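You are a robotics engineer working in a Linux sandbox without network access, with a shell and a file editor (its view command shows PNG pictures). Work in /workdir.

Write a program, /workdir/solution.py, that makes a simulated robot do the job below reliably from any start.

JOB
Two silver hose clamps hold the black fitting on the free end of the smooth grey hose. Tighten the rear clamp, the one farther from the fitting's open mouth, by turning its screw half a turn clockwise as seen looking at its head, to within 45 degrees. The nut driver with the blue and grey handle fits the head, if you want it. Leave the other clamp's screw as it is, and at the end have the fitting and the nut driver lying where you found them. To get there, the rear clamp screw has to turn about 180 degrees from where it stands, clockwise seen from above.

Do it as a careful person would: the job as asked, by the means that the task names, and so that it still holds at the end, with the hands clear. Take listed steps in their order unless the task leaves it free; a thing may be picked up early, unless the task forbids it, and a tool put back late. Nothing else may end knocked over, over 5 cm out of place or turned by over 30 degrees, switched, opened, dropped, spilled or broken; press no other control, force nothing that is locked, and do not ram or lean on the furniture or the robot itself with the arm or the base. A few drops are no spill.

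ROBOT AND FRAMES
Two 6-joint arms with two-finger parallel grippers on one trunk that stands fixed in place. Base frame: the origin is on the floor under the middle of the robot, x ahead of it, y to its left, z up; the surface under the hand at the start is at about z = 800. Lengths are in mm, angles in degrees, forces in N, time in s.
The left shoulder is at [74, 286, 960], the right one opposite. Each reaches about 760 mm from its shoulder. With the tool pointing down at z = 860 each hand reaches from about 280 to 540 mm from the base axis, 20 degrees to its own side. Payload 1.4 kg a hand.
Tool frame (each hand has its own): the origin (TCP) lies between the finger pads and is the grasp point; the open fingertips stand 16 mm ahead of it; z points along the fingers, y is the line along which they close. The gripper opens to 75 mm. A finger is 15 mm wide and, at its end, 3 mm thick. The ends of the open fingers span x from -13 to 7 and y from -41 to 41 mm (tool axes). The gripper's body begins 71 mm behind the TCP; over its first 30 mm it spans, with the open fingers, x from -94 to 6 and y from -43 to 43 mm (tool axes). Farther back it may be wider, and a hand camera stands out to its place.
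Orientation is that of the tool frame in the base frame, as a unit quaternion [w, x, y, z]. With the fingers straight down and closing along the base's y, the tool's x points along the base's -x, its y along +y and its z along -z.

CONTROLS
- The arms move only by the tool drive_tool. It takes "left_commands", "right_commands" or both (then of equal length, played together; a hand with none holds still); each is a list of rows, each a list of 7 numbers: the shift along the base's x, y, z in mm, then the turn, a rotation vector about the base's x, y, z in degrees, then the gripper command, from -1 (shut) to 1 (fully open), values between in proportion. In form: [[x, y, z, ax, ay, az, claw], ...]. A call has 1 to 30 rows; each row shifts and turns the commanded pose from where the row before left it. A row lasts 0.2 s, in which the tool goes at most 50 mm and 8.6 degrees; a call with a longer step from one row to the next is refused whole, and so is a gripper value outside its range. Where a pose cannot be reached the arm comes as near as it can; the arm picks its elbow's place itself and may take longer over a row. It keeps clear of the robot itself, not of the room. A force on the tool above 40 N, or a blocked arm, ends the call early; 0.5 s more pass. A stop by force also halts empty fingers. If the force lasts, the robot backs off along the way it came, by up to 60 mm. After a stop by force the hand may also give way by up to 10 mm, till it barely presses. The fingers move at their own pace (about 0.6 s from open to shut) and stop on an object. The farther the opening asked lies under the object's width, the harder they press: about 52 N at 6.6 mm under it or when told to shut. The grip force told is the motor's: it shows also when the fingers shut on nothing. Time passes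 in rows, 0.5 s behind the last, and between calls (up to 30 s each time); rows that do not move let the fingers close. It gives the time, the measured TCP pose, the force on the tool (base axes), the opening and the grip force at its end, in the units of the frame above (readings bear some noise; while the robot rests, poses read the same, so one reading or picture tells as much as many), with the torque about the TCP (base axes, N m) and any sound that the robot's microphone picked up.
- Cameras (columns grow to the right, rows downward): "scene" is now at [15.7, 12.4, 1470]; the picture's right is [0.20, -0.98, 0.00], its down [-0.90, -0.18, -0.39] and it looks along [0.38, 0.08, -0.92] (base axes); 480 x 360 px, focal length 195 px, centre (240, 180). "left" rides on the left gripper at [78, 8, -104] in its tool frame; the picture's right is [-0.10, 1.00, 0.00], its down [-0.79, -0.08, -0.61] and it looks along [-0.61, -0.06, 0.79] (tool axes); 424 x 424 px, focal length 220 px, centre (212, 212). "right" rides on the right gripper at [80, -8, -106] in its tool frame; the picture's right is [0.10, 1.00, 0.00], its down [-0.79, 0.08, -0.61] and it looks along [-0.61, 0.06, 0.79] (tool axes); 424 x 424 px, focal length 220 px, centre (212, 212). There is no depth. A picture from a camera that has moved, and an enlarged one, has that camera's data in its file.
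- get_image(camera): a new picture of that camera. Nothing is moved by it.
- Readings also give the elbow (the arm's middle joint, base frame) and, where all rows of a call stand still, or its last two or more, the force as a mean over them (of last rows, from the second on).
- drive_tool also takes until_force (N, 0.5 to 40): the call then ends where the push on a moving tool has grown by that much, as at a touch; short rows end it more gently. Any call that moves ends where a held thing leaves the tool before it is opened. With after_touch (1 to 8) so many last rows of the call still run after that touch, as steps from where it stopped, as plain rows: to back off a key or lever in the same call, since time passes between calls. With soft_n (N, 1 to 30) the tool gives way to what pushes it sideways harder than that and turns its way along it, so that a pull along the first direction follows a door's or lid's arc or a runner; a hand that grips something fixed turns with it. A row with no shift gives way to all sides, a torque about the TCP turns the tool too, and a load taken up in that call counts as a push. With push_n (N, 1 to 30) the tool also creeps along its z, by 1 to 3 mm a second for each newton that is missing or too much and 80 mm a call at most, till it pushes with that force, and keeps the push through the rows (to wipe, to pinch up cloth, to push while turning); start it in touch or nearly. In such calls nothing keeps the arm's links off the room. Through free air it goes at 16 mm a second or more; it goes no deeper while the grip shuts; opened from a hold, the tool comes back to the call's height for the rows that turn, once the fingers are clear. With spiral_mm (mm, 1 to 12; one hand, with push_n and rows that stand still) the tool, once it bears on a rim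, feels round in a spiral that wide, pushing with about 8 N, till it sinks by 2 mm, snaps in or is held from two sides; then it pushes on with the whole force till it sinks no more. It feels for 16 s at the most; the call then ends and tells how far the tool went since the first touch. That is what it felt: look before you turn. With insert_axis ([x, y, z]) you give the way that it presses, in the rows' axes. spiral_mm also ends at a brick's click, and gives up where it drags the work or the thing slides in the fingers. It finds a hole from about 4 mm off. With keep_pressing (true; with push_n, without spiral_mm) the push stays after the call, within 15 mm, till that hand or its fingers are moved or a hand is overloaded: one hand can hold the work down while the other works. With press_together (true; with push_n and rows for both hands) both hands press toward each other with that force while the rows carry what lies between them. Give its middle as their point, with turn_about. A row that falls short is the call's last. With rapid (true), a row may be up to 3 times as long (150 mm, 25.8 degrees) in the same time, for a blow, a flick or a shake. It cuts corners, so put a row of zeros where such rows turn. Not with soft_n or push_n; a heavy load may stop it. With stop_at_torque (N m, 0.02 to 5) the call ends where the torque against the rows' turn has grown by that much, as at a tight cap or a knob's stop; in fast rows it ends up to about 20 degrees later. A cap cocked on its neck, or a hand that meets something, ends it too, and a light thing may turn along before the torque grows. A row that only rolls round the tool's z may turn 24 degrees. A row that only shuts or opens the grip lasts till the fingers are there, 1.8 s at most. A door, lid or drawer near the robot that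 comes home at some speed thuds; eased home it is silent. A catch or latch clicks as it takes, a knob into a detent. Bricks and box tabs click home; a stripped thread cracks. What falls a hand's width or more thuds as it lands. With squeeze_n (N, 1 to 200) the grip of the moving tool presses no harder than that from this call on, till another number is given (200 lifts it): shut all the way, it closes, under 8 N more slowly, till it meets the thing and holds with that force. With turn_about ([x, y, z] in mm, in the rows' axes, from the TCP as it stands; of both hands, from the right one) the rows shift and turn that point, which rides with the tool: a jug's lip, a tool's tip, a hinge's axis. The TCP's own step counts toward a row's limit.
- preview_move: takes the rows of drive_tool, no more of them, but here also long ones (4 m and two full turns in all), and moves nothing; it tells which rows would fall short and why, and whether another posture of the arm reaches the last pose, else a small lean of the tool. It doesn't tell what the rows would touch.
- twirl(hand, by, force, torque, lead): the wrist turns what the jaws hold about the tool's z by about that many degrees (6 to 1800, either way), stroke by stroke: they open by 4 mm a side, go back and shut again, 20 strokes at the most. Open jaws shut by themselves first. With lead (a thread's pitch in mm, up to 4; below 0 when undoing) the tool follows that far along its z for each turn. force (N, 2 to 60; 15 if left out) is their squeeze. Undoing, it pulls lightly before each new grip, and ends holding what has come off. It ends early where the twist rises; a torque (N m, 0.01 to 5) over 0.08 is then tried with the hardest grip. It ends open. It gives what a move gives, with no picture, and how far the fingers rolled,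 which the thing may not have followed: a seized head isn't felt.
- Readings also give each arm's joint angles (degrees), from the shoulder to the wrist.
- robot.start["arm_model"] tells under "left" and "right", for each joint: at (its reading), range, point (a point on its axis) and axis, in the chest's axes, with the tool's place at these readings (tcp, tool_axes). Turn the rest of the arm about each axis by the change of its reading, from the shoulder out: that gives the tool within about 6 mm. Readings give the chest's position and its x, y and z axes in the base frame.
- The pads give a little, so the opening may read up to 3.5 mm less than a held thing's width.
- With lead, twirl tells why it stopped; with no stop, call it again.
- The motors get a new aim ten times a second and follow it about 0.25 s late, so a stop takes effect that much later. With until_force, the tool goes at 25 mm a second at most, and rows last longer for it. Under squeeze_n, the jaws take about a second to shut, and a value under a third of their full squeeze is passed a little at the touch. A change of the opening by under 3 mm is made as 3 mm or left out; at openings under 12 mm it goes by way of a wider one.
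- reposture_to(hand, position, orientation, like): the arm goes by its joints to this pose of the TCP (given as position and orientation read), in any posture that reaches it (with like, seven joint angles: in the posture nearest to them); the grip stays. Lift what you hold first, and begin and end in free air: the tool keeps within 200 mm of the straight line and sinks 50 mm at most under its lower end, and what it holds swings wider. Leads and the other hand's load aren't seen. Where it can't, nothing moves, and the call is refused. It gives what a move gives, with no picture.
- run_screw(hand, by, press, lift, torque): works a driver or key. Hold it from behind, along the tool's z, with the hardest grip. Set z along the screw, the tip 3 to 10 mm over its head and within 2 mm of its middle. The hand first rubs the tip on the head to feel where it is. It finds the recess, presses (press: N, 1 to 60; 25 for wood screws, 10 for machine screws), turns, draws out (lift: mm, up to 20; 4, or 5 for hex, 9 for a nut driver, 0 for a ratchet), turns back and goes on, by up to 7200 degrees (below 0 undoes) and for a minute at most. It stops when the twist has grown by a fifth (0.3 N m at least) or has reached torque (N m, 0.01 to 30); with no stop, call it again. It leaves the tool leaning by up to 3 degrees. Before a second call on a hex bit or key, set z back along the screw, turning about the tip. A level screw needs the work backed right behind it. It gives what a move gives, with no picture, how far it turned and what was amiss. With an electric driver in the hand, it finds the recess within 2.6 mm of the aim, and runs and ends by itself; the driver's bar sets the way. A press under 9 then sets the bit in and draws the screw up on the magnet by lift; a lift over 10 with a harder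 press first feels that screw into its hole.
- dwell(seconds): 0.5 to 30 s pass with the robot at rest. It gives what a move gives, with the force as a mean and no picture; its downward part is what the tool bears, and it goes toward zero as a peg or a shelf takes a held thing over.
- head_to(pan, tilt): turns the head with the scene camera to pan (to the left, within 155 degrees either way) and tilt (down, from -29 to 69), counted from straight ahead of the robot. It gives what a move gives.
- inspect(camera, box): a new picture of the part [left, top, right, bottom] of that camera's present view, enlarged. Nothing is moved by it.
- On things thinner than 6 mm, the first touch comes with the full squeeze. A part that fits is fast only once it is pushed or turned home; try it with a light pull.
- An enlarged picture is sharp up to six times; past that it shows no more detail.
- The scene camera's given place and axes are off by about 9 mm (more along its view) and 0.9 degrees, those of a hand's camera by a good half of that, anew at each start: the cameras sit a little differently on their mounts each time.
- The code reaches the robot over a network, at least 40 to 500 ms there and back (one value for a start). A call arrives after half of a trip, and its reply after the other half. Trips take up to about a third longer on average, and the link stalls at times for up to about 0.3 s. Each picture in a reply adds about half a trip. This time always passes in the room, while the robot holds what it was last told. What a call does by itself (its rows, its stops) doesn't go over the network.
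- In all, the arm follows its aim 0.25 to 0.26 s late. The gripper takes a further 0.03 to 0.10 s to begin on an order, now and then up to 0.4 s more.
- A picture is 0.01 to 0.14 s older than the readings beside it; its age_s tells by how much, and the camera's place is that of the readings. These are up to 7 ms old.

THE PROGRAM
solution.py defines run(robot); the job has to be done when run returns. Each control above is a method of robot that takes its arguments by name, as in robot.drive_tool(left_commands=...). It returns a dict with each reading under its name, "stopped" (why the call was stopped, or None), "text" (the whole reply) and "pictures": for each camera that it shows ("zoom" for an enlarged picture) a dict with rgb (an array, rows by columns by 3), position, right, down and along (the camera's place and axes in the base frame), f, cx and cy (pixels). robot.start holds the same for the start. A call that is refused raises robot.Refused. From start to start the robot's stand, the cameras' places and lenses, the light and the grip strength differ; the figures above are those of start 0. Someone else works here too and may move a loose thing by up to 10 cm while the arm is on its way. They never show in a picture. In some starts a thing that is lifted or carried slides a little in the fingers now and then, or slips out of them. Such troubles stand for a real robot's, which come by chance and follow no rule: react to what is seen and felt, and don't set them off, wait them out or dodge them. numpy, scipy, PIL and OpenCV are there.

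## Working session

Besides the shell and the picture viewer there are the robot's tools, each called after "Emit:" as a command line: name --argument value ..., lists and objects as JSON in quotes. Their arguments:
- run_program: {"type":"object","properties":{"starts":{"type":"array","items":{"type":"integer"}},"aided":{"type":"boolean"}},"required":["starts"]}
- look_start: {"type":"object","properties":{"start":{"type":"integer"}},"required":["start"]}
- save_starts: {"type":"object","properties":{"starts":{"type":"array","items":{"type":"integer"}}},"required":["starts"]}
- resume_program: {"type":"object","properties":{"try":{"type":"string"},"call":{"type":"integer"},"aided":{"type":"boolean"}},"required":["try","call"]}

Start 0 reads:
t: 0.0
left_position: [268.8, 50.6, 994.5]
left_orientation: [0.003, 0.001, 1.0, 0.0]
left_force: [0.2, 0.0, 0.4]
left_moment: [0.03, 0.02, 0.01]
left_width: 75.1
left_finger_force: 0.0
left_joint angles: [44.7, 18.3, 0.0, 79.9, 81.5, 90.3, 44.6]
left_elbow: [132.9, 227.9, 1210.8]
right_position: [343.4, -246.1, 993.9]
right_orientation: [0.002, 0.001, 1.0, 0.004]
right_force: [-1.0, 0.5, 0.7]
right_moment: [0.02, -0.02, 0.02]
right_width: 75.1
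right_finger_force: 0.1
right_joint angles: [9.2, 12.9, 0.0, 87.0, 79.9, 89.7, 9.2]
right_elbow: [138.0, -287.0, 1217.0]
chest position: [-0.1, -0.0, 960.0]
chest axes: [[1.0, 0.0, 0.0], [0.0, 1.0, 0.0], [0.0, 0.0, 1.0]]
head pan, tilt: [11.4, 67.2]
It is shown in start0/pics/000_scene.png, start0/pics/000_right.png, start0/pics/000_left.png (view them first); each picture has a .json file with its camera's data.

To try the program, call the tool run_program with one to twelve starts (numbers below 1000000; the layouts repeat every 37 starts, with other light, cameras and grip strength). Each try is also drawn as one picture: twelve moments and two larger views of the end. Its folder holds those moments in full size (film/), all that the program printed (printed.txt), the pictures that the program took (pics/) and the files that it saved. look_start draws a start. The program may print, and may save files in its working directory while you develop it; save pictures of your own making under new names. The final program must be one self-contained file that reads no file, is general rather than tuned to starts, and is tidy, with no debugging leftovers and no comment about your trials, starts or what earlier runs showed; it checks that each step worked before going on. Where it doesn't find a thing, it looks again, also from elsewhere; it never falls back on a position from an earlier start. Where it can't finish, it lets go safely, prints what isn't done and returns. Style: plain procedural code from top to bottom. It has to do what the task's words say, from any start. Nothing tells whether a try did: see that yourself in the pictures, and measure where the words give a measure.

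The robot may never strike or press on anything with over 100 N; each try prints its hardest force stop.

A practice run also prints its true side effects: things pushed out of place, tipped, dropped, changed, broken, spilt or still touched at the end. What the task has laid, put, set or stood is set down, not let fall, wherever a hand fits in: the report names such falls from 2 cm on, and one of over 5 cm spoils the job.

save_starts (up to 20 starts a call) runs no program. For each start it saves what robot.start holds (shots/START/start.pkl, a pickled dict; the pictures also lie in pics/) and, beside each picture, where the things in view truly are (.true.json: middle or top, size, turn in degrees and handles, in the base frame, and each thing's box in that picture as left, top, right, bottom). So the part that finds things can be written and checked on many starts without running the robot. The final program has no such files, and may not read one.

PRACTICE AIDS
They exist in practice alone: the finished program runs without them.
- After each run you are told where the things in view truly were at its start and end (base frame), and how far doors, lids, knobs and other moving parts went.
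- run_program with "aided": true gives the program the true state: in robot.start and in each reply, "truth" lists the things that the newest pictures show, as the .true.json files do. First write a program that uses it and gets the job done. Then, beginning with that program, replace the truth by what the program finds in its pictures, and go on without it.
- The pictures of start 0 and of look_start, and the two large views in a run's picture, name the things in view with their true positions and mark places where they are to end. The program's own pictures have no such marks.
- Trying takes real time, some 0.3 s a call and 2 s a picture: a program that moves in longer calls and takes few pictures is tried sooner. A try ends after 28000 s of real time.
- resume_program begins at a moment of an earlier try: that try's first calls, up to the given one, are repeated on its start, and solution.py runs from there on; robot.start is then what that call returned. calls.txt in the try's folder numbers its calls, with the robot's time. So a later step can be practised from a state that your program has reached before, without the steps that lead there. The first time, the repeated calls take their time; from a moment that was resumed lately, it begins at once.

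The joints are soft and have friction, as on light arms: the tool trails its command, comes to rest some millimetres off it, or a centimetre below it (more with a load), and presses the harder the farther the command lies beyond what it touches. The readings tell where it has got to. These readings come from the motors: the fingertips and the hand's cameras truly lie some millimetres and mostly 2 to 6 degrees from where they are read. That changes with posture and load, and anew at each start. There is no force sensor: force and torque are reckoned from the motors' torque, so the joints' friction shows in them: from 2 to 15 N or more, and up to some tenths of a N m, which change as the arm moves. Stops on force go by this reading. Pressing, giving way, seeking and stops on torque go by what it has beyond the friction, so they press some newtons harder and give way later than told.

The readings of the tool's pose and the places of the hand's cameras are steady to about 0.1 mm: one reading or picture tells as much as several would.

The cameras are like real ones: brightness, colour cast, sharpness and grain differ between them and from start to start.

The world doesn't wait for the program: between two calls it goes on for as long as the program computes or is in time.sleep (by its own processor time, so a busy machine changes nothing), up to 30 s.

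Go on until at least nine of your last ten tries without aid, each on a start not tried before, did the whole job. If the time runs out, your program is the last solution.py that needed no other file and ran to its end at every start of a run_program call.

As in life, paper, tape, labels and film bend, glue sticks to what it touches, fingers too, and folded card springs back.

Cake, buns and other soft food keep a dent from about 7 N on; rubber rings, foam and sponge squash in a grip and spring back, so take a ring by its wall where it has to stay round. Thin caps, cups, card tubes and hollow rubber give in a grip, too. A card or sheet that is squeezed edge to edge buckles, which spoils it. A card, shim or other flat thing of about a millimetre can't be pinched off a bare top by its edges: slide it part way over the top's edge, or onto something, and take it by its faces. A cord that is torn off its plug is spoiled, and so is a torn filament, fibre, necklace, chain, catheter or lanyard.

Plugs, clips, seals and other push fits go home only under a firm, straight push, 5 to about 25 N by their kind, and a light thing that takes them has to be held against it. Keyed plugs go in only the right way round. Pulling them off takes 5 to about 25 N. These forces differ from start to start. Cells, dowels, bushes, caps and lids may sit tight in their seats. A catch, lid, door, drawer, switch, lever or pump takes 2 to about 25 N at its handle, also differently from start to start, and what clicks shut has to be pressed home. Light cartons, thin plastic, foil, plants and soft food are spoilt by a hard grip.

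```bash
cd /workdir; ls -laR . | head -50; cat start0/pics/*.json; nproc; free -g
```

```text
.:
total 16
drwxr-xr-x  4 agent agent 4096 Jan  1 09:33 .
drwxr-xr-x 22 root  root  4096 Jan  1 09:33 ..
drwxr-xr-x  2 agent agent 4096 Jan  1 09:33 pics
drwxr-xr-x  3 agent agent 4096 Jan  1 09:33 start0

./pics:
total 8
drwxr-xr-x 2 agent agent 4096 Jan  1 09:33 .
drwxr-xr-x 4 agent agent 4096 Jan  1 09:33 ..

./start0:
total 12
drwxr-xr-x 3 agent agent 4096 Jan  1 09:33 .
drwxr-xr-x 4 agent agent 4096 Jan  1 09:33 ..
drwxr-xr-x 2 agent agent 4096 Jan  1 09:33 pics

./start0/pics:
total 756
drwxr-xr-x 2 agent agent   4096 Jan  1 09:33 .
drwxr-xr-x 3 agent agent   4096 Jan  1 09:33 ..
-rw-r--r-- 1 agent agent    193 Jan  1  1970 000_left.json
-rw-r--r-- 1 agent agent 271166 Jan  1  1970 000_left.png
-rw-r--r-- 1 agent agent    196 Jan  1  1970 000_right.json
-rw-r--r-- 1 agent agent 239818 Jan  1  1970 000_right.png
-rw-r--r-- 1 agent agent    189 Jan  1  1970 000_scene.json
-rw-r--r-- 1 agent agent 235266 Jan  1  1970 000_scene.png
{"position": [188.6, 57.6, 1098.4], "right": [0.1009, 0.9949, -0.0005], "down": [0.782, -0.0789, 0.6182], "along": [0.615, -0.0629, -0.786], "f": 220.1, "cx": 212.0, "cy": 212.0, "age_s": 0.03}{"position": [263.3, -255.0, 1100.5], "right": [-0.0957, 0.9954, 0.0052], "down": [0.785, 0.0723, 0.6154], "along": [0.6122, 0.0629, -0.7882], "f": 220.1, "cx": 212.0, "cy": 212.0, "age_s": 0.023}{"position": [15.7, 12.4, 1470.0], "right": [0.1985, -0.9801, 0.0], "down": [-0.9034, -0.183, -0.3877], "along": [0.38, 0.077, -0.9218], "f": 195.1, "cx": 240.0, "cy": 180.0, "age_s": 0.04}2
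               total        used        free      shared  buff/cache   available
Mem:               3           0           3           0           0           3
Swap:              0           0           0
```

View /workdir/start0/pics/000_scene.png

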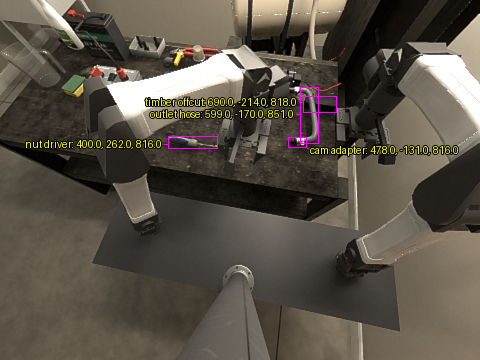

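View /workdir/start0/pics/000_right.png

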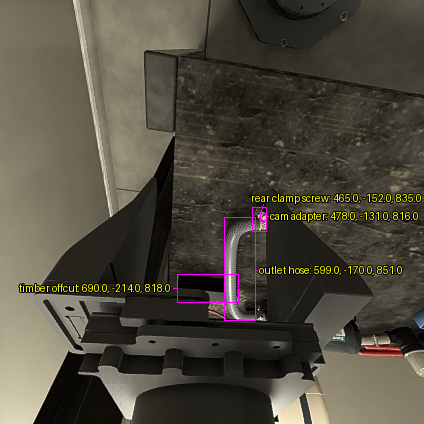

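View /workdir/start0/pics/000_left.png

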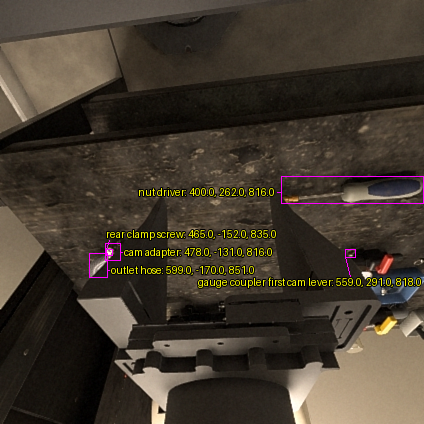

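Emit:
save_starts --starts '[0,1,2,3,4,5,6,7,8,9,10,11,12,13,14,15,16,17,18,19]'

```text
shots/0: start.pkl, pics/000_scene.true.json, pics/000_right.true.json, pics/000_left.true.json
shots/1: start.pkl, pics/000_scene.true.json, pics/000_right.true.json, pics/000_left.true.json
shots/2: start.pkl, pics/000_scene.true.json, pics/000_right.true.json, pics/000_left.true.json
shots/3: start.pkl, pics/000_scene.true.json, pics/000_right.true.json, pics/000_left.true.json
shots/4: start.pkl, pics/000_scene.true.json, pics/000_right.true.json, pics/000_left.true.json
shots/5: start.pkl, pics/000_scene.true.json, pics/000_right.true.json, pics/000_left.true.json
shots/6: start.pkl, pics/000_scene.true.json, pics/000_right.true.json, pics/000_left.true.json
shots/7: start.pkl, pics/000_scene.true.json, pics/000_right.true.json, pics/000_left.true.json
shots/8: start.pkl, pics/000_scene.true.json, pics/000_right.true.json, pics/000_left.true.json
shots/9: start.pkl, pics/000_scene.true.json, pics/000_right.true.json, pics/000_left.true.json
shots/10: start.pkl, pics/000_scene.true.json, pics/000_right.true.json, pics/000_left.true.json
shots/11: start.pkl, pics/000_scene.true.json, pics/000_right.true.json, pics/000_left.true.json
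shots/12: start.pkl, pics/000_scene.true.json, pics/000_right.true.json, pics/000_left.true.json
shots/13: start.pkl, pics/000_scene.true.json, pics/000_right.true.json, pics/000_left.true.json
shots/14: start.pkl, pics/000_scene.true.json, pics/000_right.true.json, pics/000_left.true.json
shots/15: start.pkl, pics/000_scene.true.json, pics/000_right.true.json, pics/000_left.true.json
shots/16: start.pkl, pics/000_scene.true.json, pics/000_right.true.json, pics/000_left.true.json
shots/17: start.pkl, pics/000_scene.true.json, pics/000_right.true.json, pics/000_left.true.json
shots/18: start.pkl, pics/000_scene.true.json, pics/000_right.true.json, pics/000_left.true.json
shots/19: start.pkl, pics/000_scene.true.json, pics/000_right.true.json, pics/000_left.true.json
```

Emit:
look_start --start 1

```text
t: 0.0
left_position: [262.3, 77.4, 993.8]
left_orientation: [0.003, 0.002, 1.0, 0.002]
left_force: [-0.6, 0.1, 0.3]
left_moment: [0.03, -0.02, -0.01]
left_width: 75.0
left_finger_force: 0.0
left_joint angles: [42.3, 13.2, 0.0, 86.7, 80.0, 90.4, 42.1]
left_elbow: [119.0, 245.9, 1216.9]
right_position: [305.5, -135.4, 993.8]
right_orientation: [0.003, -0.002, 1.0, -0.003]
right_force: [-0.2, -1.0, 0.1]
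right_moment: [0.0, -0.01, 0.02]
right_width: 75.0
right_finger_force: 0.1
right_joint angles: [29.8, 13.3, 0.0, 86.5, 80.1, 90.4, 29.6]
right_elbow: [130.1, -259.9, 1216.9]
chest position: [0.0, 0.1, 960.0]
chest axes: [[1.0, 0.0004, 0.0], [-0.0004, 1.0, 0.0], [0.0, 0.0, 1.0]]
head pan, tilt: [-19.2, 59.5]
pictures: runs/002_start1/pics/000_scene.png, runs/002_start1/pics/000_right.png, runs/002_start1/pics/000_left.png
```

```bash
cd /workdir; ls shots/0 shots/0/pics; cat shots/0/pics/*.true.json; python3 -c "
import pickle
d=pickle.load(open('shots/0/start.pkl','rb'))
for k,v in d.items():
    if k!='pictures': print(k,':',v)
for k,v in d['pictures'].items(): print(k,{a:(b.shape if a=='rgb' else b) for a,b in v.items()})
"; python3 -c "
import cv2,scipy,numpy,sys; print(cv2.__version__,scipy.__version__,numpy.__version__,sys.version)"; pip list 2>/dev/null; which gcc g++
```

```text
shots/0:
pics
start.pkl

shots/0/pics:
000_left.json
000_left.png
000_left.true.json
000_right.json
000_right.png
000_right.true.json
000_scene.json
000_scene.png
000_scene.true.json
{"time_s": 0.0, "things": [{"name": "rear clamp screw", "centre": [465.0, -152.0, 835.0], "moves": "turns", "axis": [0.1, -0.23, -0.97], "pivot": [464.0, -152.0, 838.0], "now": 0.0, "shut_open": [0.0, 1980.0], "box": [106, 249, 112, 255]}, {"name": "cam adapter", "centre": [478.0, -131.0, 816.0], "size": [39.0, 36.0, 66.0], "yaw": -175.0, "tilt": 104, "foot_top_z": [790.0, 843.0], "box": [105, 243, 120, 260]}, {"name": "outlet hose", "centre": [599.0, -170.0, 851.0], "corners": [[486.0, -164.0, 828.0], [489.0, -189.0, 834.0], [704.0, -138.0, 869.0], [702.0, -114.0, 866.0]], "top_z": 869.0, "box": [89, 253, 107, 277]}, {"name": "nut driver", "centre": [400.0, 262.0, 816.0], "size": [224.0, 32.0, 32.0], "yaw":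 90.0, "tilt": 0, "foot_top_z": [800.0, 832.0], "box": [281, 176, 423, 203]}, {"name": "timber offcut", "centre": [690.0, -214.0, 818.0], "size": [128.0, 36.0, 36.0], "yaw": 90.0, "tilt": 0, "foot_top_z": [800.0, 836.0]}, {"name": "gauge coupler first cam lever", "centre": [559.0, 291.0, 818.0], "handles": [[557.0, 306.0, 818.0]], "moves": "turns", "axis": [0.0, 0.0, 1.0], "pivot": [565.0, 270.0, 818.0], "now": 0.0, "shut_open": [0.0, 125.0], "box": [345, 249, 355, 257]}]}{"time_s": 0.0, "things": [{"name": "rear clamp screw", "centre": [465.0, -152.0, 835.0], "moves": "turns", "axis": [0.1, -0.23, -0.97], "pivot": [464.0, -152.0, 838.0], "now": 0.0, "shut_open": [0.0, 1980.0], "box": [260, 213, 266, 220]}, {"name": "cam adapter", "centre": [478.0, -131.0, 816.0], "size": [39.0, 36.0, 66.0], "yaw": -175.0, "tilt": 104, "foot_top_z": [790.0, 843.0], "box": [252, 207, 266, 231]}, {"name": "outlet hose", "centre": [599.0, -170.0, 851.0], "corners": [[486.0, -164.0, 828.0], [489.0, -189.0, 834.0], [704.0, -138.0, 869.0], [702.0, -114.0, 866.0]], "top_z": 869.0, "box": [224, 217, 255, 320]}, {"name": "nut driver", "centre": [400.0, 262.0, 816.0], "size": [224.0, 32.0, 32.0], "yaw": 90.0, "tilt": 0, "foot_top_z": [800.0, 832.0]}, {"name": "timber offcut", "centre": [690.0, -214.0, 818.0], "size": [128.0, 36.0, 36.0], "yaw": 90.0, "tilt": 0, "foot_top_z": [800.0, 836.0], "box": [177, 274, 238, 302]}, {"name": "gauge coupler first cam lever", "centre": [559.0, 291.0, 818.0], "handles": [[557.0, 306.0, 818.0]], "moves": "turns", "axis": [0.0, 0.0, 1.0], "pivot": [565.0, 270.0, 818.0], "now": 0.0, "shut_open": [0.0, 125.0]}]}{"time_s": 0.0, "things": [{"name": "rear clamp screw", "centre": [465.0, -152.0, 835.0], "moves": "turns", "axis": [0.1, -0.23, -0.97], "pivot": [464.0, -152.0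, 838.0], "now": 0.0, "shut_open": [0.0, 1980.0]}, {"name": "cam adapter", "centre": [478.0, -131.0, 816.0], "size": [39.0, 36.0, 66.0], "yaw": -175.0, "tilt": 104, "foot_top_z": [790.0, 843.0], "box": [288, 137, 306, 147]}, {"name": "outlet hose", "centre": [599.0, -170.0, 851.0], "corners": [[486.0, -164.0, 828.0], [489.0, -189.0, 834.0], [704.0, -138.0, 869.0], [702.0, -114.0, 866.0]], "top_z": 869.0, "box": [300, 87, 318, 143]}, {"name": "nut driver", "centre": [400.0, 262.0, 816.0], "size": [224.0, 32.0, 32.0], "yaw": 90.0, "tilt": 0, "foot_top_z": [800.0, 832.0], "box": [168, 136, 217, 148]}, {"name": "timber offcut", "centre": [690.0, -214.0, 818.0], "size": [128.0, 36.0, 36.0], "yaw": 90.0, "tilt": 0, "foot_top_z": [800.0, 836.0], "box": [303, 96, 336, 112]}, {"name": "gauge coupler first cam lever", "centre": [559.0, 291.0, 818.0], "handles": [[557.0, 306.0, 818.0]], "moves": "turns", "axis": [0.0, 0.0, 1.0], "pivot": [565.0, 270.0, 818.0], "now": 0.0, "shut_open": [0.0, 125.0]}]}stopped : None
text : t: 0.0
left_position: [268.8, 50.6, 994.5]
left_orientation: [0.003, 0.001, 1.0, 0.0]
left_force: [0.2, 0.0, 0.4]
left_moment: [0.03, 0.02, 0.01]
left_width: 75.1
left_finger_force: 0.0
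left_joint angles: [44.7, 18.3, 0.0, 79.9, 81.5, 90.3, 44.6]
left_elbow: [132.9, 227.9, 1210.8]
right_position: [343.4, -246.1, 993.9]
right_orientation: [0.002, 0.001, 1.0, 0.004]
right_force: [-1.0, 0.5, 0.7]
right_moment: [0.02, -0.02, 0.02]
right_width: 75.1
right_finger_force: 0.1
right_joint angles: [9.2, 12.9, 0.0, 87.0, 79.9, 89.7, 9.2]
right_elbow: [138.0, -287.0, 1217.0]
chest position: [-0.1, -0.0, 960.0]
chest axes: [[1.0, 0.0, 0.0], [0.0, 1.0, 0.0], [0.0, 0.0, 1.0]]
head pan, tilt: [11.4, 67.2]
t : 0.0
left_position : [268.8, 50.6, 994.5]
left_orientation : [0.003, 0.001, 1.0, 0.0]
left_force : [0.2, 0.0, 0.4]
left_moment : [0.03, 0.02, 0.01]
left_width : 75.1
left_finger_force : 0.0
left_joint angles : [44.7, 18.3, 0.0, 79.9, 81.5, 90.3, 44.6]
left_elbow : [132.9, 227.9, 1210.8]
right_position : [343.4, -246.1, 993.9]
right_orientation : [0.002, 0.001, 1.0, 0.004]
right_force : [-1.0, 0.5, 0.7]
right_moment : [0.02, -0.02, 0.02]
right_width : 75.1
right_finger_force : 0.1
right_joint angles : [9.2, 12.9, 0.0, 87.0, 79.9, 89.7, 9.2]
right_elbow : [138.0, -287.0, 1217.0]
chest position : [-0.1, -0.0, 960.0]
chest axes : [[1.0, 0.0, 0.0], [0.0, 1.0, 0.0], [0.0, 0.0, 1.0]]
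head pan, tilt : [11.4, 67.2]
arm_model : {'left': {'at': [44.75, 18.26, 0.0, 79.94, 81.47, 90.26, 44.6], 'range': [[-148.0, 173.0], [-88.0, 118.0], [0.0, 0.0], [2.0, 175.0], [-88.0, 88.0], [2.0, 178.0], [-118.0, 118.0]], 'point': [[60.0, 300.0, -40.9], [74.2, 285.9, 0.0], [74.2, 285.9, 0.0], [132.9, 227.7, 250.7], [311.2, 50.9, 275.1], [339.6, 22.8, 201.4], [311.8, 50.6, 165.9]], 'axis': [[0.0, 0.0, -1.0], [0.704, 0.7102, 0.0], [0.0, 0.0, 0.0], [0.704, 0.7102, 0.0], [0.704, 0.7102, 0.0], [0.7102, -0.704, 0.0058], [-0.0073, 0.0008, 1.0]], 'slides': [False, False, False, False, False, False, False], 'tcp': [268.8, 50.6, 34.5], 'tool_axes': [[-1.0, 0.0026, -0.0073], [0.0026, 1.0, -0.0008], [0.0073, -0.0008, -1.0]]}, 'right': {'at': [9.16, 12.93, 0.0, 86.96, 79.85, 89.68, 9.22], 'range': [[-148.0, 173.0], [-88.0, 118.0], [0.0, 0.0], [2.0, 175.0], [-88.0, 88.0], [2.0, 178.0], [-118.0, 118.0]], 'point': [[60.0, -300.0, -40.9], [79.7, -296.8, 0.0], [79.7, -296.8, 0.0], [138.1, -287.4, 257.3], [386.5, -247.3, 274.3], [425.9, -241.0, 200.5], [387.0, -247.1, 165.0]], 'axis': [[0.0, 0.0, 1.0], [-0.1591, 0.9873, 0.0], [0.0, 0.0, 0.0], [-0.1591, 0.9873, 0.0], [-0.1591, 0.9873, 0.0], [-0.9872, -0.1591, -0.0044], [0.0035, 0.0062, -1.0]], 'slides': [False, False, False, False, False, False, False], 'tcp': [343.4, -246.2, 33.9], 'tool_axes': [[-1.0, 0.0011, -0.0035], [0.0011, 1.0, 0.0062], [0.0035, 0.0062, -1.0]]}}
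scene {'position': array([  15.7,   12.4, 1470. ]), 'right': array([ 0.1985, -0.9801,  0.    ]), 'down': array([-0.9034, -0.183 , -0.3877]), 'along': array([ 0.38  ,  0.077 , -0.9218]), 'f': 195.1, 'cx': 240.0, 'cy': 180.0, 'age_s': 0.04, 'rgb': (360, 480, 3)}
right {'position': array([ 263.3, -255. , 1100.5]), 'right': array([-0.0957,  0.9954,  0.0052]), 'down': array([0.785 , 0.0723, 0.6154]), 'along': array([ 0.6122,  0.0629, -0.7882]), 'f': 220.1, 'cx': 212.0, 'cy': 212.0, 'age_s': 0.023, 'rgb': (424, 424, 3)}
left {'position': array([ 188.6,   57.6, 1098.4]), 'right': array([ 1.009e-01,  9.949e-01, -5.000e-04]), 'down': array([ 0.782 , -0.0789,  0.6182]), 'along': array([ 0.615 , -0.0629, -0.786 ]), 'f': 220.1, 'cx': 212.0, 'cy': 212.0, 'age_s': 0.03, 'rgb': (424, 424, 3)}
4.12.0 1.16.1 2.3.5 3.13.15 (main, Aug  5 2026, 12:25:43) [GCC 15.3.0]which: no gcc in (/usr/local/sbin:/usr/local/bin:/usr/sbin:/usr/bin:/sbin:/bin)
which: no g++ in (/usr/local/sbin:/usr/local/bin:/usr/sbin:/usr/bin:/sbin:/bin)
```

View /workdir/runs/002_start1/pics/000_scene.png

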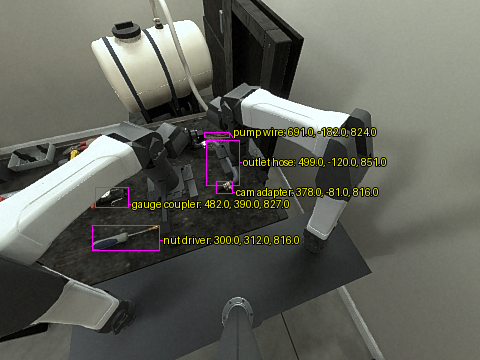

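Emit:
save_starts --starts '[20,21,22,23,24,25,26,27,28,29,30,31,32,33,34,35,36]'

```text
shots/20: start.pkl, pics/000_scene.true.json, pics/000_right.true.json, pics/000_left.true.json
shots/21: start.pkl, pics/000_scene.true.json, pics/000_right.true.json, pics/000_left.true.json
shots/22: start.pkl, pics/000_scene.true.json, pics/000_right.true.json, pics/000_left.true.json
shots/23: start.pkl, pics/000_scene.true.json, pics/000_right.true.json, pics/000_left.true.json
shots/24: start.pkl, pics/000_scene.true.json, pics/000_right.true.json, pics/000_left.true.json
shots/25: start.pkl, pics/000_scene.true.json, pics/000_right.true.json, pics/000_left.true.json
shots/26: start.pkl, pics/000_scene.true.json, pics/000_right.true.json, pics/000_left.true.json
shots/27: start.pkl, pics/000_scene.true.json, pics/000_right.true.json, pics/000_left.true.json
shots/28: start.pkl, pics/000_scene.true.json, pics/000_right.true.json, pics/000_left.true.json
shots/29: start.pkl, pics/000_scene.true.json, pics/000_right.true.json, pics/000_left.true.json
shots/30: start.pkl, pics/000_scene.true.json, pics/000_right.true.json, pics/000_left.true.json
shots/31: start.pkl, pics/000_scene.true.json, pics/000_right.true.json, pics/000_left.true.json
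shots/32: start.pkl, pics/000_scene.true.json, pics/000_right.true.json, pics/000_left.true.json
shots/33: start.pkl, pics/000_scene.true.json, pics/000_right.true.json, pics/000_left.true.json
shots/34: start.pkl, pics/000_scene.true.json, pics/000_right.true.json, pics/000_left.true.json
shots/35: start.pkl, pics/000_scene.true.json, pics/000_right.true.json, pics/000_left.true.json
shots/36: start.pkl, pics/000_scene.true.json, pics/000_right.true.json, pics/000_left.true.json
```

```bash
cd /workdir; cat > tab.py <<'E'
import json,glob,pickle
for s in range(37):
    th={}
    for f in glob.glob(f'shots/{s}/pics/*.true.json'):
        for t in json.load(open(f))['things']: th[t['name']]=t
    d=pickle.load(open(f'shots/{s}/start.pkl','rb'))
    g=lambda n,k: th.get(n,{}).get(k)
    print(s,'scr',g('rear clamp screw','pivot'),g('rear clamp screw','axis'),g('rear clamp screw','now'),'ad',g('cam adapter','centre'),g('cam adapter','yaw'),g('cam adapter','tilt'),'drv',g('nut driver','centre'),g('nut driver','yaw'),'head',d['head pan, tilt'], 'L',d['left_position'],'R',d['right_position'])
names=set()
for f in glob.glob('shots/*/pics/*.true.json'):
    for t in json.load(open(f))['things']: names.add(t['name'])
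print(names)
E
python3 tab.py
```

```text
0 scr [464.0, -152.0, 838.0] [0.1, -0.23, -0.97] 0.0 ad [478.0, -131.0, 816.0] -175.0 104 drv [400.0, 262.0, 816.0] 90.0 head [11.4, 67.2] L [268.8, 50.6, 994.5] R [343.4, -246.1, 993.9]
1 scr [364.0, -102.0, 838.0] [0.1, -0.23, -0.97] 0.0 ad [378.0, -81.0, 816.0] -174.0 104 drv [300.0, 312.0, 816.0] 90.0 head [-19.2, 59.5] L [262.3, 77.4, 993.8] R [305.5, -135.4, 993.8]
2 scr [414.0, -152.0, 838.0] [0.1, -0.23, -0.97] 0.0 ad [428.0, -131.0, 816.0] -175.0 104 drv [350.0, 262.0, 816.0] 90.0 head [-16.8, 62.3] L [268.7, 53.1, 1018.2] R [314.2, -237.6, 993.6]
3 scr [414.0, -102.0, 838.0] [0.1, -0.23, -0.97] 0.0 ad [428.0, -81.0, 816.0] -174.0 104 drv [350.0, 312.0, 816.0] 90.0 head [-7.0, 62.7] L [311.4, 124.9, 993.7] R [287.6, -168.3, 993.8]
4 scr [465.0, -152.0, 838.0] [0.1, -0.23, -0.97] 0.0 ad [478.0, -131.0, 816.0] -174.0 104 drv [400.0, 262.0, 816.0] 90.0 head [4.2, 55.2] L [265.8, 64.5, 993.9] R [284.7, -174.7, 993.5]
5 scr [364.0, -102.0, 838.0] [0.1, -0.23, -0.97] 0.0 ad [378.0, -81.0, 816.0] -174.0 104 drv [300.0, 312.0, 816.0] 90.0 head [-35.4, 60.6] L [261.0, 78.9, 994.3] R [298.1, -150.1, 994.0]
6 scr [415.0, -152.0, 838.0] [0.1, -0.23, -0.97] 0.0 ad [428.0, -131.0, 816.0] -174.0 104 drv [350.0, 262.0, 816.0] 90.0 head [-19.4, 52.6] L [271.7, 36.1, 994.7] R [290.5, -164.4, 1026.8]
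7 scr [414.0, -102.0, 838.0] [0.1, -0.23, -0.97] 0.0 ad [428.0, -81.0, 816.0] -175.0 104 drv [350.0, 312.0, 816.0] 90.0 head [0.9, 48.1] L [313.5, 118.5, 993.9] R [281.4, -179.3, 1022.0]
8 scr [464.0, -152.0, 838.0] [0.1, -0.23, -0.97] 0.0 ad [478.0, -131.0, 816.0] -175.0 104 drv [400.0, 262.0, 816.0] 90.0 head [-3.2, 59.6] L [259.5, 84.2, 994.0] R [280.9, -179.3, 1022.9]
9 scr [364.0, -102.0, 838.0] [0.1, -0.23, -0.97] 0.0 ad [378.0, -81.0, 816.0] -174.0 104 drv [300.0, 312.0, 816.0] 90.0 head [-16.1, 48.5] L [265.1, 67.9, 994.0] R [285.6, -171.6, 993.5]
10 scr [414.0, -152.0, 838.0] [0.1, -0.23, -0.97] 0.0 ad [428.0, -131.0, 816.0] -175.0 104 drv [350.0, 262.0, 816.0] 90.0 head [-24.2, 50.3] L [267.4, 58.6, 994.2] R [322.4, -223.2, 993.5]
11 scr [414.0, -102.0, 838.0] [0.1, -0.23, -0.97] 0.0 ad [428.0, -81.0, 816.0] -174.0 104 drv [350.0, 312.0, 816.0] 90.0 head [-3.1, 49.8] L [265.6, 66.6, 993.7] R [283.7, -174.9, 993.6]
12 scr [464.0, -152.0, 838.0] [0.1, -0.23, -0.97] 0.0 ad [478.0, -131.0, 816.0] -175.0 104 drv [400.0, 262.0, 816.0] 90.0 head [5.8, 64.9] L [270.2, 46.2, 994.2] R [332.2, -211.0, 993.5]
13 scr [364.0, -102.0, 838.0] [0.1, -0.23, -0.97] 0.0 ad [378.0, -81.0, 816.0] -175.0 104 drv [300.0, 312.0, 816.0] 90.0 head [-34.9, 63.4] L [267.5, 59.2, 993.9] R [283.4, -175.2, 1025.2]
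14 scr [415.0, -152.0, 838.0] [0.1, -0.23, -0.97] 0.0 ad [428.0, -131.0, 816.0] -174.0 104 drv [350.0, 262.0, 816.0] 90.0 head [-10.1, 57.7] L [271.4, 38.5, 994.7] R [309.3, -244.0, 993.5]
15 scr [414.0, -102.0, 838.0] [0.1, -0.23, -0.97] 0.0 ad [428.0, -81.0, 816.0] -174.0 104 drv [350.0, 312.0, 816.0] 90.0 head [-31.9, 58.0] L [308.6, 129.5, 993.8] R [297.2, -150.0, 994.0]
16 scr None None None ad [478.0, -131.0, 816.0] -175.0 104 drv [400.0, 262.0, 816.0] 90.0 head [-14.3, 45.2] L [264.4, 70.0, 993.0] R [285.9, -171.5, 1031.9]
17 scr [364.0, -102.0, 838.0] [0.1, -0.23, -0.97] 0.0 ad [378.0, -81.0, 816.0] -174.0 104 drv [300.0, 312.0, 816.0] 90.0 head [-3.9, 49.4] L [264.0, 72.8, 994.3] R [286.2, -170.3, 993.2]
18 scr [415.0, -152.0, 838.0] [0.1, -0.23, -0.97] 0.0 ad [428.0, -131.0, 816.0] -174.0 104 drv [350.0, 262.0, 816.0] 90.0 head [-9.4, 47.7] L [270.1, 45.4, 1016.0] R [306.5, -247.6, 993.6]
19 scr [414.0, -102.0, 838.0] [0.1, -0.23, -0.97] 0.0 ad [428.0, -81.0, 816.0] -174.0 104 drv [350.0, 312.0, 816.0] 90.0 head [6.7, 58.0] L [306.0, 128.9, 994.2] R [282.7, -176.5, 993.8]
20 scr [465.0, -152.0, 838.0] [0.1, -0.23, -0.97] 0.0 ad [478.0, -131.0, 816.0] -174.0 104 drv [400.0, 262.0, 816.0] 90.0 head [5.9, 61.0] L [260.8, 83.6, 994.2] R [228.3, -496.1, 993.1]
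21 scr [364.0, -102.0, 838.0] [0.1, -0.23, -0.97] 0.0 ad [378.0, -81.0, 816.0] -174.0 104 drv [300.0, 312.0, 816.0] 90.0 head [20.2, 68.8] L [259.9, 85.0, 993.9] R [284.3, -173.9, 993.6]
22 scr [415.0, -152.0, 838.0] [0.1, -0.23, -0.97] 0.0 ad [428.0, -131.0, 816.0] -174.0 104 drv [350.0, 262.0, 816.0] 90.0 head [-22.2, 54.2] L [271.8, 28.6, 994.6] R [298.5, -254.1, 993.4]
23 scr None None None ad [428.0, -81.0, 816.0] -174.0 104 drv [350.0, 312.0, 816.0] 90.0 head [-29.8, 52.9] L [256.0, 92.1, 1016.4] R [246.4, -481.1, 992.0]
24 scr [364.0, -102.0, 838.0] [0.1, -0.23, -0.97] 0.0 ad [378.0, -81.0, 816.0] -175.0 104 drv [300.0, 312.0, 816.0] 90.0 head [-8.8, 65.6] L [309.8, 122.2, 993.9] R [331.0, -216.1, 994.2]
25 scr [414.0, -152.0, 838.0] [0.1, -0.23, -0.97] 0.0 ad [428.0, -131.0, 816.0] -175.0 104 drv [350.0, 262.0, 816.0] 90.0 head [-13.0, 54.4] L [264.5, 63.7, 1023.1] R [321.2, -227.5, 993.6]
26 scr [414.0, -102.0, 838.0] [0.1, -0.23, -0.97] 0.0 ad [428.0, -81.0, 816.0] -175.0 104 drv [350.0, 312.0, 816.0] 90.0 head [-35.4, 62.7] L [268.1, 58.5, 994.4] R [328.9, -216.4, 993.7]
27 scr [364.0, -102.0, 838.0] [0.1, -0.23, -0.97] 0.0 ad [378.0, -81.0, 816.0] -175.0 104 drv [300.0, 312.0, 816.0] 90.0 head [-9.5, 68.8] L [260.2, 81.2, 993.9] R [277.4, -185.6, 1023.3]
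28 scr [414.0, -152.0, 838.0] [0.1, -0.23, -0.97] 0.0 ad [428.0, -131.0, 816.0] -175.0 104 drv [350.0, 262.0, 816.0] 90.0 head [-10.9, 60.5] L [266.4, 63.2, 994.2] R [329.9, -275.6, 994.1]
29 scr [414.0, -102.0, 838.0] [0.1, -0.23, -0.97] 0.0 ad [428.0, -81.0, 816.0] -174.0 104 drv [350.0, 312.0, 816.0] 90.0 head [-21.8, 58.6] L [262.0, 75.3, 994.2] R [284.8, -173.5, 993.7]
30 scr [415.0, -152.0, 838.0] [0.1, -0.23, -0.97] 0.0 ad [428.0, -131.0, 816.0] -174.0 104 drv [350.0, 262.0, 816.0] 90.0 head [-37.0, 53.4] L [262.2, 73.6, 994.2] R [300.9, -255.0, 993.8]
31 scr [414.0, -102.0, 838.0] [0.1, -0.23, -0.97] 0.0 ad [428.0, -81.0, 816.0] -174.0 104 drv [350.0, 312.0, 816.0] 90.0 head [-23.6, 62.0] L [258.0, 84.9, 994.1] R [304.5, -135.7, 994.4]
32 scr [414.0, -152.0, 838.0] [0.1, -0.23, -0.97] 0.0 ad [428.0, -131.0, 816.0] -175.0 104 drv [350.0, 262.0, 816.0] 90.0 head [-17.9, 45.5] L [263.0, 78.0, 994.6] R [326.7, -220.6, 1029.7]
33 scr [414.0, -102.0, 838.0] [0.1, -0.23, -0.97] 0.0 ad [428.0, -81.0, 816.0] -174.0 104 drv [350.0, 312.0, 816.0] 90.0 head [-12.3, 62.4] L [261.7, 79.9, 991.4] R [246.3, -480.7, 992.6]
34 scr [415.0, -152.0, 838.0] [0.1, -0.23, -0.97] 0.0 ad [428.0, -131.0, 816.0] -174.0 104 drv [350.0, 262.0, 816.0] 90.0 head [8.1, 61.6] L [261.5, 80.1, 993.1] R [284.0, -175.2, 993.5]
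35 scr [414.0, -102.0, 838.0] [0.1, -0.23, -0.97] 0.0 ad [428.0, -81.0, 816.0] -174.0 104 drv [350.0, 312.0, 816.0] 90.0 head [-35.5, 53.6] L [314.8, 109.4, 994.3] R [293.5, -154.8, 993.4]
36 scr [414.0, -102.0, 838.0] [0.1, -0.23, -0.97] 0.0 ad [428.0, -81.0, 816.0] -175.0 104 drv [350.0, 312.0, 816.0] 90.0 head [-5.6, 60.2] L [310.0, 120.7, 994.4] R [325.6, -221.1, 993.6]
{'gauge coupler first cam lever', 'outlet hose', 'front clamp screw', 'rear clamp screw', 'gauge coupler second cam lever', 'pump wire', 'cam adapter', 'gauge coupler', 'test valve lever', 'nut driver', 'timber offcut'}
```

```bash
cd /workdir; cat shots/*/pics/*.true.json | python3 -c "
import sys,json,re
s=sys.stdin.read()
dec=json.JSONDecoder(); i=0; seen={}
while i<len(s):
    o,i=dec.raw_decode(s,i)
    for t in o['things']: seen.setdefault(t['name'],t)
for k,v in seen.items(): print(v)
"; grep -l "front clamp" shots/*/pics/*.true.json
cat > solution.py <<'E'
import numpy as np
from scipy.spatial.transform import Rotation as Rot

def proj(p, X):
    d = np.array(X, float) - p['position']
    z = d @ p['along']
    return np.array([p['cx'] + p['f'] * (d @ p['right']) / z, p['cy'] + p['f'] * (d @ p['down']) / z])

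def run(robot):
    print(robot.start.keys())
    print(robot.start['truth'])
    T = {t['name']: t for t in robot.start['truth']} if isinstance(robot.start['truth'], list) else None
    r = robot.drive_tool(left_commands=[[0, 0, 10, 0, 0, 0, 1]] * 3)
    print(r['text']); print(r['pictures'].keys())
    p = robot.start['pictures']['scene']
    for X, h in (([478, -131, 816], 20), ([400, 262, 816], 40), ([550, -150, 830], 60)):
        u = proj(p, X)
        r = robot.inspect(camera='scene', box=[int(u[0] - h), int(u[1] - h * .75), int(u[0] + h), int(u[1] + h * .75)])
        print(r['text']); print({k: {a: (b.shape if a == 'rgb' else b) for a, b in v.items()} for k, v in r['pictures'].items()})
    r = robot.drive_tool(right_commands=[[15, 10, -6, 0, 0, 0, 1]] * 10)
    print(r['text'])
    r = robot.get_image(camera='right')
    p = r['pictures']['right']
    u = proj(p, [470, -140, 830])
    for h in (70, 35):
        r = robot.inspect(camera='right', box=[int(u[0] - h), int(u[1] - h), int(u[0] + h), int(u[1] + h)])
        print(r['text']); print({k: {a: (b.shape if a == 'rgb' else b) for a, b in v.items()} for k, v in r['pictures'].items()})
E
```

```text
{'name': 'rear clamp screw', 'centre': [465.0, -152.0, 835.0], 'moves': 'turns', 'axis': [0.1, -0.23, -0.97], 'pivot': [464.0, -152.0, 838.0], 'now': 0.0, 'shut_open': [0.0, 1980.0], 'box': [106, 249, 112, 255]}
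{'name': 'cam adapter', 'centre': [478.0, -131.0, 816.0], 'size': [39.0, 36.0, 66.0], 'yaw': -175.0, 'tilt': 104, 'foot_top_z': [790.0, 843.0], 'box': [105, 243, 120, 260]}
{'name': 'outlet hose', 'centre': [599.0, -170.0, 851.0], 'corners': [[486.0, -164.0, 828.0], [489.0, -189.0, 834.0], [704.0, -138.0, 869.0], [702.0, -114.0, 866.0]], 'top_z': 869.0, 'box': [89, 253, 107, 277]}
{'name': 'nut driver', 'centre': [400.0, 262.0, 816.0], 'size': [224.0, 32.0, 32.0], 'yaw': 90.0, 'tilt': 0, 'foot_top_z': [800.0, 832.0], 'box': [281, 176, 423, 203]}
{'name': 'timber offcut', 'centre': [690.0, -214.0, 818.0], 'size': [128.0, 36.0, 36.0], 'yaw': 90.0, 'tilt': 0, 'foot_top_z': [800.0, 836.0]}
{'name': 'gauge coupler first cam lever', 'centre': [559.0, 291.0, 818.0], 'handles': [[557.0, 306.0, 818.0]], 'moves': 'turns', 'axis': [0.0, 0.0, 1.0], 'pivot': [565.0, 270.0, 818.0], 'now': 0.0, 'shut_open': [0.0, 125.0], 'box': [345, 249, 355, 257]}
{'name': 'front clamp screw', 'centre': [369.0, -93.0, 808.0], 'moves': 'turns', 'axis': [0.98, 0.07, -0.16], 'pivot': [367.0, -93.0, 809.0], 'now': 0.0, 'shut_open': [0.0, 720.0], 'box': [124, 195, 130, 201]}
{'name': 'gauge coupler second cam lever', 'centre': [510.0, 343.0, 818.0], 'handles': [[510.0, 359.0, 818.0]], 'moves': 'turns', 'axis': [0.0, 0.0, -1.0], 'pivot': [506.0, 323.0, 818.0], 'now': 0.0, 'shut_open': [0.0, 125.0], 'box': [364, 249, 392, 261]}
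{'name': 'gauge coupler', 'centre': [482.0, 390.0, 827.0], 'size': [41.0, 54.0, 160.0], 'yaw': -177.0, 'tilt': 90, 'foot_top_z': [800.0, 853.0], 'box': [358, 231, 424, 270]}
{'name': 'pump wire', 'centre': [691.0, -182.0, 824.0], 'corners': [[672.0, -68.0, 850.0], [750.0, -272.0, 784.0], [752.0, -271.0, 791.0], [672.0, -68.0, 850.0]], 'top_z': 851.0}
{'name': 'test valve lever', 'centre': [516.0, 365.0, 845.0], 'handles': [[501.0, 364.0, 845.0]], 'moves': 'turns', 'axis': [0.0, 0.0, -1.0], 'pivot': [531.0, 366.0, 838.0], 'now': 0.0, 'shut_open': [0.0, 90.0], 'box': [374, 245, 394, 266]}
shots/1/pics/000_left.true.json
shots/1/pics/000_right.true.json
shots/1/pics/000_scene.true.json
shots/10/pics/000_left.true.json
shots/10/pics/000_right.true.json
shots/10/pics/000_scene.true.json
shots/11/pics/000_left.true.json
shots/11/pics/000_right.true.json
shots/11/pics/000_scene.true.json
shots/12/pics/000_left.true.json
shots/12/pics/000_right.true.json
shots/12/pics/000_scene.true.json
shots/13/pics/000_left.true.json
shots/13/pics/000_right.true.json
shots/13/pics/000_scene.true.json
shots/14/pics/000_left.true.json
shots/14/pics/000_right.true.json
shots/14/pics/000_scene.true.json
shots/15/pics/000_left.true.json
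shots/15/pics/000_right.true.json
shots/15/pics/000_scene.true.json
shots/17/pics/000_left.true.json
shots/17/pics/000_right.true.json
shots/17/pics/000_scene.true.json
shots/19/pics/000_left.true.json
shots/19/pics/000_right.true.json
shots/19/pics/000_scene.true.json
shots/2/pics/000_left.true.json
shots/2/pics/000_right.true.json
shots/2/pics/000_scene.true.json
shots/21/pics/000_left.true.json
shots/21/pics/000_right.true.json
shots/21/pics/000_scene.true.json
shots/22/pics/000_left.true.json
shots/22/pics/000_right.true.json
shots/22/pics/000_scene.true.json
shots/24/pics/000_left.true.json
shots/24/pics/000_right.true.json
shots/24/pics/000_scene.true.json
shots/25/pics/000_left.true.json
shots/25/pics/000_right.true.json
shots/25/pics/000_scene.true.json
shots/27/pics/000_left.true.json
shots/27/pics/000_right.true.json
shots/27/pics/000_scene.true.json
shots/28/pics/000_left.true.json
shots/28/pics/000_right.true.json
shots/28/pics/000_scene.true.json
shots/29/pics/000_left.true.json
shots/29/pics/000_right.true.json
shots/29/pics/000_scene.true.json
shots/3/pics/000_left.true.json
shots/3/pics/000_right.true.json
shots/3/pics/000_scene.true.json
shots/30/pics/000_left.true.json
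shots/30/pics/000_right.true.json
shots/30/pics/000_scene.true.json
shots/31/pics/000_left.true.json
shots/31/pics/000_right.true.json
shots/31/pics/000_scene.true.json
shots/32/pics/000_left.true.json
shots/32/pics/000_right.true.json
shots/32/pics/000_scene.true.json
shots/34/pics/000_left.true.json
shots/34/pics/000_right.true.json
shots/34/pics/000_scene.true.json
shots/35/pics/000_left.true.json
shots/35/pics/000_right.true.json
shots/35/pics/000_scene.true.json
shots/36/pics/000_left.true.json
shots/36/pics/000_right.true.json
shots/36/pics/000_scene.true.json
shots/5/pics/000_left.true.json
shots/5/pics/000_right.true.json
shots/5/pics/000_scene.true.json
shots/6/pics/000_left.true.json
shots/6/pics/000_right.true.json
shots/6/pics/000_scene.true.json
shots/7/pics/000_left.true.json
shots/7/pics/000_right.true.json
shots/7/pics/000_scene.true.json
shots/8/pics/000_left.true.json
shots/8/pics/000_right.true.json
shots/8/pics/000_scene.true.json
shots/9/pics/000_left.true.json
shots/9/pics/000_right.true.json
shots/9/pics/000_scene.true.json
```

Emit:
run_program --starts '[0]' --aided true

```text
start 0: the program ran to its end; ended at 4 s after 8 calls; force stops 0; side effects: none; picture: runs/004_start0/film.png
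truly, at the start (base frame, mm): rear clamp screw middle [465.0, -152.0, 835.0], turned to 0.0 degrees (shut 0.0, open 1980.0); cam adapter middle [478.0, -131.0, 816.0], turned -175.0 degrees; outlet hose middle [599.0, -170.0, 851.0]; nut driver middle [400.0, 262.0, 816.0], turned 90.0 degrees; timber offcut middle [690.0, -214.0, 818.0], turned 90.0 degrees; gauge coupler first cam lever middle [559.0, 291.0, 818.0], turned to 0.0 degrees (shut 0.0, open 125.0)
truly, at the end (base frame, mm): rear clamp screw middle [465.0, -152.0, 835.0], turned to 0.0 degrees (shut 0.0, open 1980.0); cam adapter middle [478.0, -131.0, 816.0], turned -175.0 degrees; front clamp screw middle [469.0, -143.0, 808.0], turned to 0.0 degrees (shut 0.0, open 720.0); outlet hose middle [599.0, -170.0, 851.0]; pump outlet clamp screw middle [684.0, -106.0, 855.0], turned to 630.0 degrees (shut 0.0, open 720.0); timber offcut middle [690.0, -214.0, 818.0], turned 90.0 degrees; pump wire middle [791.0, -232.0, 824.0]; nut driver middle [400.0, 262.0, 816.0], turned 90.0 degrees; gauge coupler first cam lever middle [559.0, 291.0, 818.0], turned to 0.0 degrees (shut 0.0, open 125.0)
truly, parts that move: rear clamp screw turns from 0 (shut) to 1980 (open) degrees: 0 at the start, 0 to 0 on the way, 0 at the end; gauge coupler first cam lever turns from 0 (shut) to 125 (open) degrees: 0 at the start, 0 to 0 on the way, 0 at the end; front clamp screw turns from 0 (shut) to 720 (open) degrees: 0 at the start, 0 to 0 on the way, 0 at the end; pump outlet clamp screw turns from 0 (shut) to 720 (open) degrees: 630 at the start, 630 to 630 on the way, 630 at the end
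7.2]
dict_keys([])
12.00 times; it has an f, cx and cy of its own
{'zoom': {'position': array([  15.7,   12.4, 1470. ]), 'right': array([ 0.1985, -0.9801,  0.    ]), 'down': array([-0.9034, -0.1829, -0.3877]), 'along': array([ 0.38  ,  0.077 , -0.9218]), 'f': 2340.9, 'cx': -468.0, 'cy': 612.0, 'age_s': 0.015, 'rgb': (360, 480, 3)}}
6.00 times; it has an f, cx and cy of its own
{'zoom': {'position': array([  15.7,   12.4, 1470. ]), 'right': array([ 0.1985, -0.9801,  0.    ]), 'down': array([-0.9034, -0.183 , -0.3877]), 'along': array([ 0.38  ,  0.077 , -0.9218]), 'f': 1170.4, 'cx': 498.0, 'cy': 396.0, 'age_s': 0.022, 'rgb': (360, 480, 3)}}
4.00 times; it has an f, cx and cy of its own
{'zoom': {'position': array([  15.7,   12.4, 1470. ]), 'right': array([ 0.1985, -0.9801,  0.    ]), 'down': array([-0.9034, -0.183 , -0.3877]), 'along': array([ 0.38  ,  0.077 , -0.9218]), 'f': 780.3, 'cx': -24.0, 'cy': 388.0, 'age_s': 0.039, 'rgb': (360, 480, 3)}}
t: 4.0
left_position: [267.4, 51.5, 1023.2]
left_orientation: [0.007, 0.002, 1.0, -0.003]
left_force: [-2.1, 2.4, -1.9]
left_moment: [0.0, -0.02, -0.02]
left_width: 75.1
left_finger_force: 0.1
left_joint angles: [44.8, 18.5, 0.0, 73.0, 87.7, 90.3, 44.6]
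left_elbow: [133.1, 226.9, 1210.1]
right_position: [471.5, -163.7, 945.1]
right_orientation: [0.017, 0.0, 1.0, 0.009]
right_force: [-13.1, -4.4, -3.6]
right_moment: [0.06, -0.18, 0.03]
right_width: 75.1
right_finger_force: 0.1
right_joint angles: [16.5, 49.4, 0.0, 41.7, 86.8, 89.6, 16.5]
right_elbow: [271.0, -237.2, 1132.0]
right hand out of reach, approached as far as the arm can: row 9 (row 9: joint 4 at its end (1 is at the shoulder); short by 16.0 mm and 0.0 degrees)
right joints allow a turn about the tool's z of: [100.0, -140.0]
chest position: [-0.1, -0.0, 960.0]
chest axes: [[1.0, 0.0, 0.0], [0.0, 1.0, 0.0], [0.0, 0.0, 1.0]]
head pan, tilt: [11.4, 67.2]
3.03 times; it has an f, cx and cy of its own
{'zoom': {'position': array([ 388.3, -173.9, 1049.1]), 'right': array([-0.0972,  0.9952,  0.0136]), 'down': array([0.7672, 0.0662, 0.6381]), 'along': array([ 0.634 ,  0.0724, -0.7699]), 'f': 666.7, 'cx': 145.4, 'cy': 436.1, 'age_s': 0.022, 'rgb': (424, 424, 3)}}
6.06 times; it has an f, cx and cy of its own
{'zoom': {'position': array([ 388.3, -173.9, 1049.1]), 'right': array([-0.0972,  0.9952,  0.0136]), 'down': array([0.7671, 0.0662, 0.6381]), 'along': array([ 0.634 ,  0.0724, -0.7699]), 'f': 1333.4, 'cx': 78.7, 'cy': 660.2, 'age_s': 0.02, 'rgb': (424, 424, 3)}}
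```

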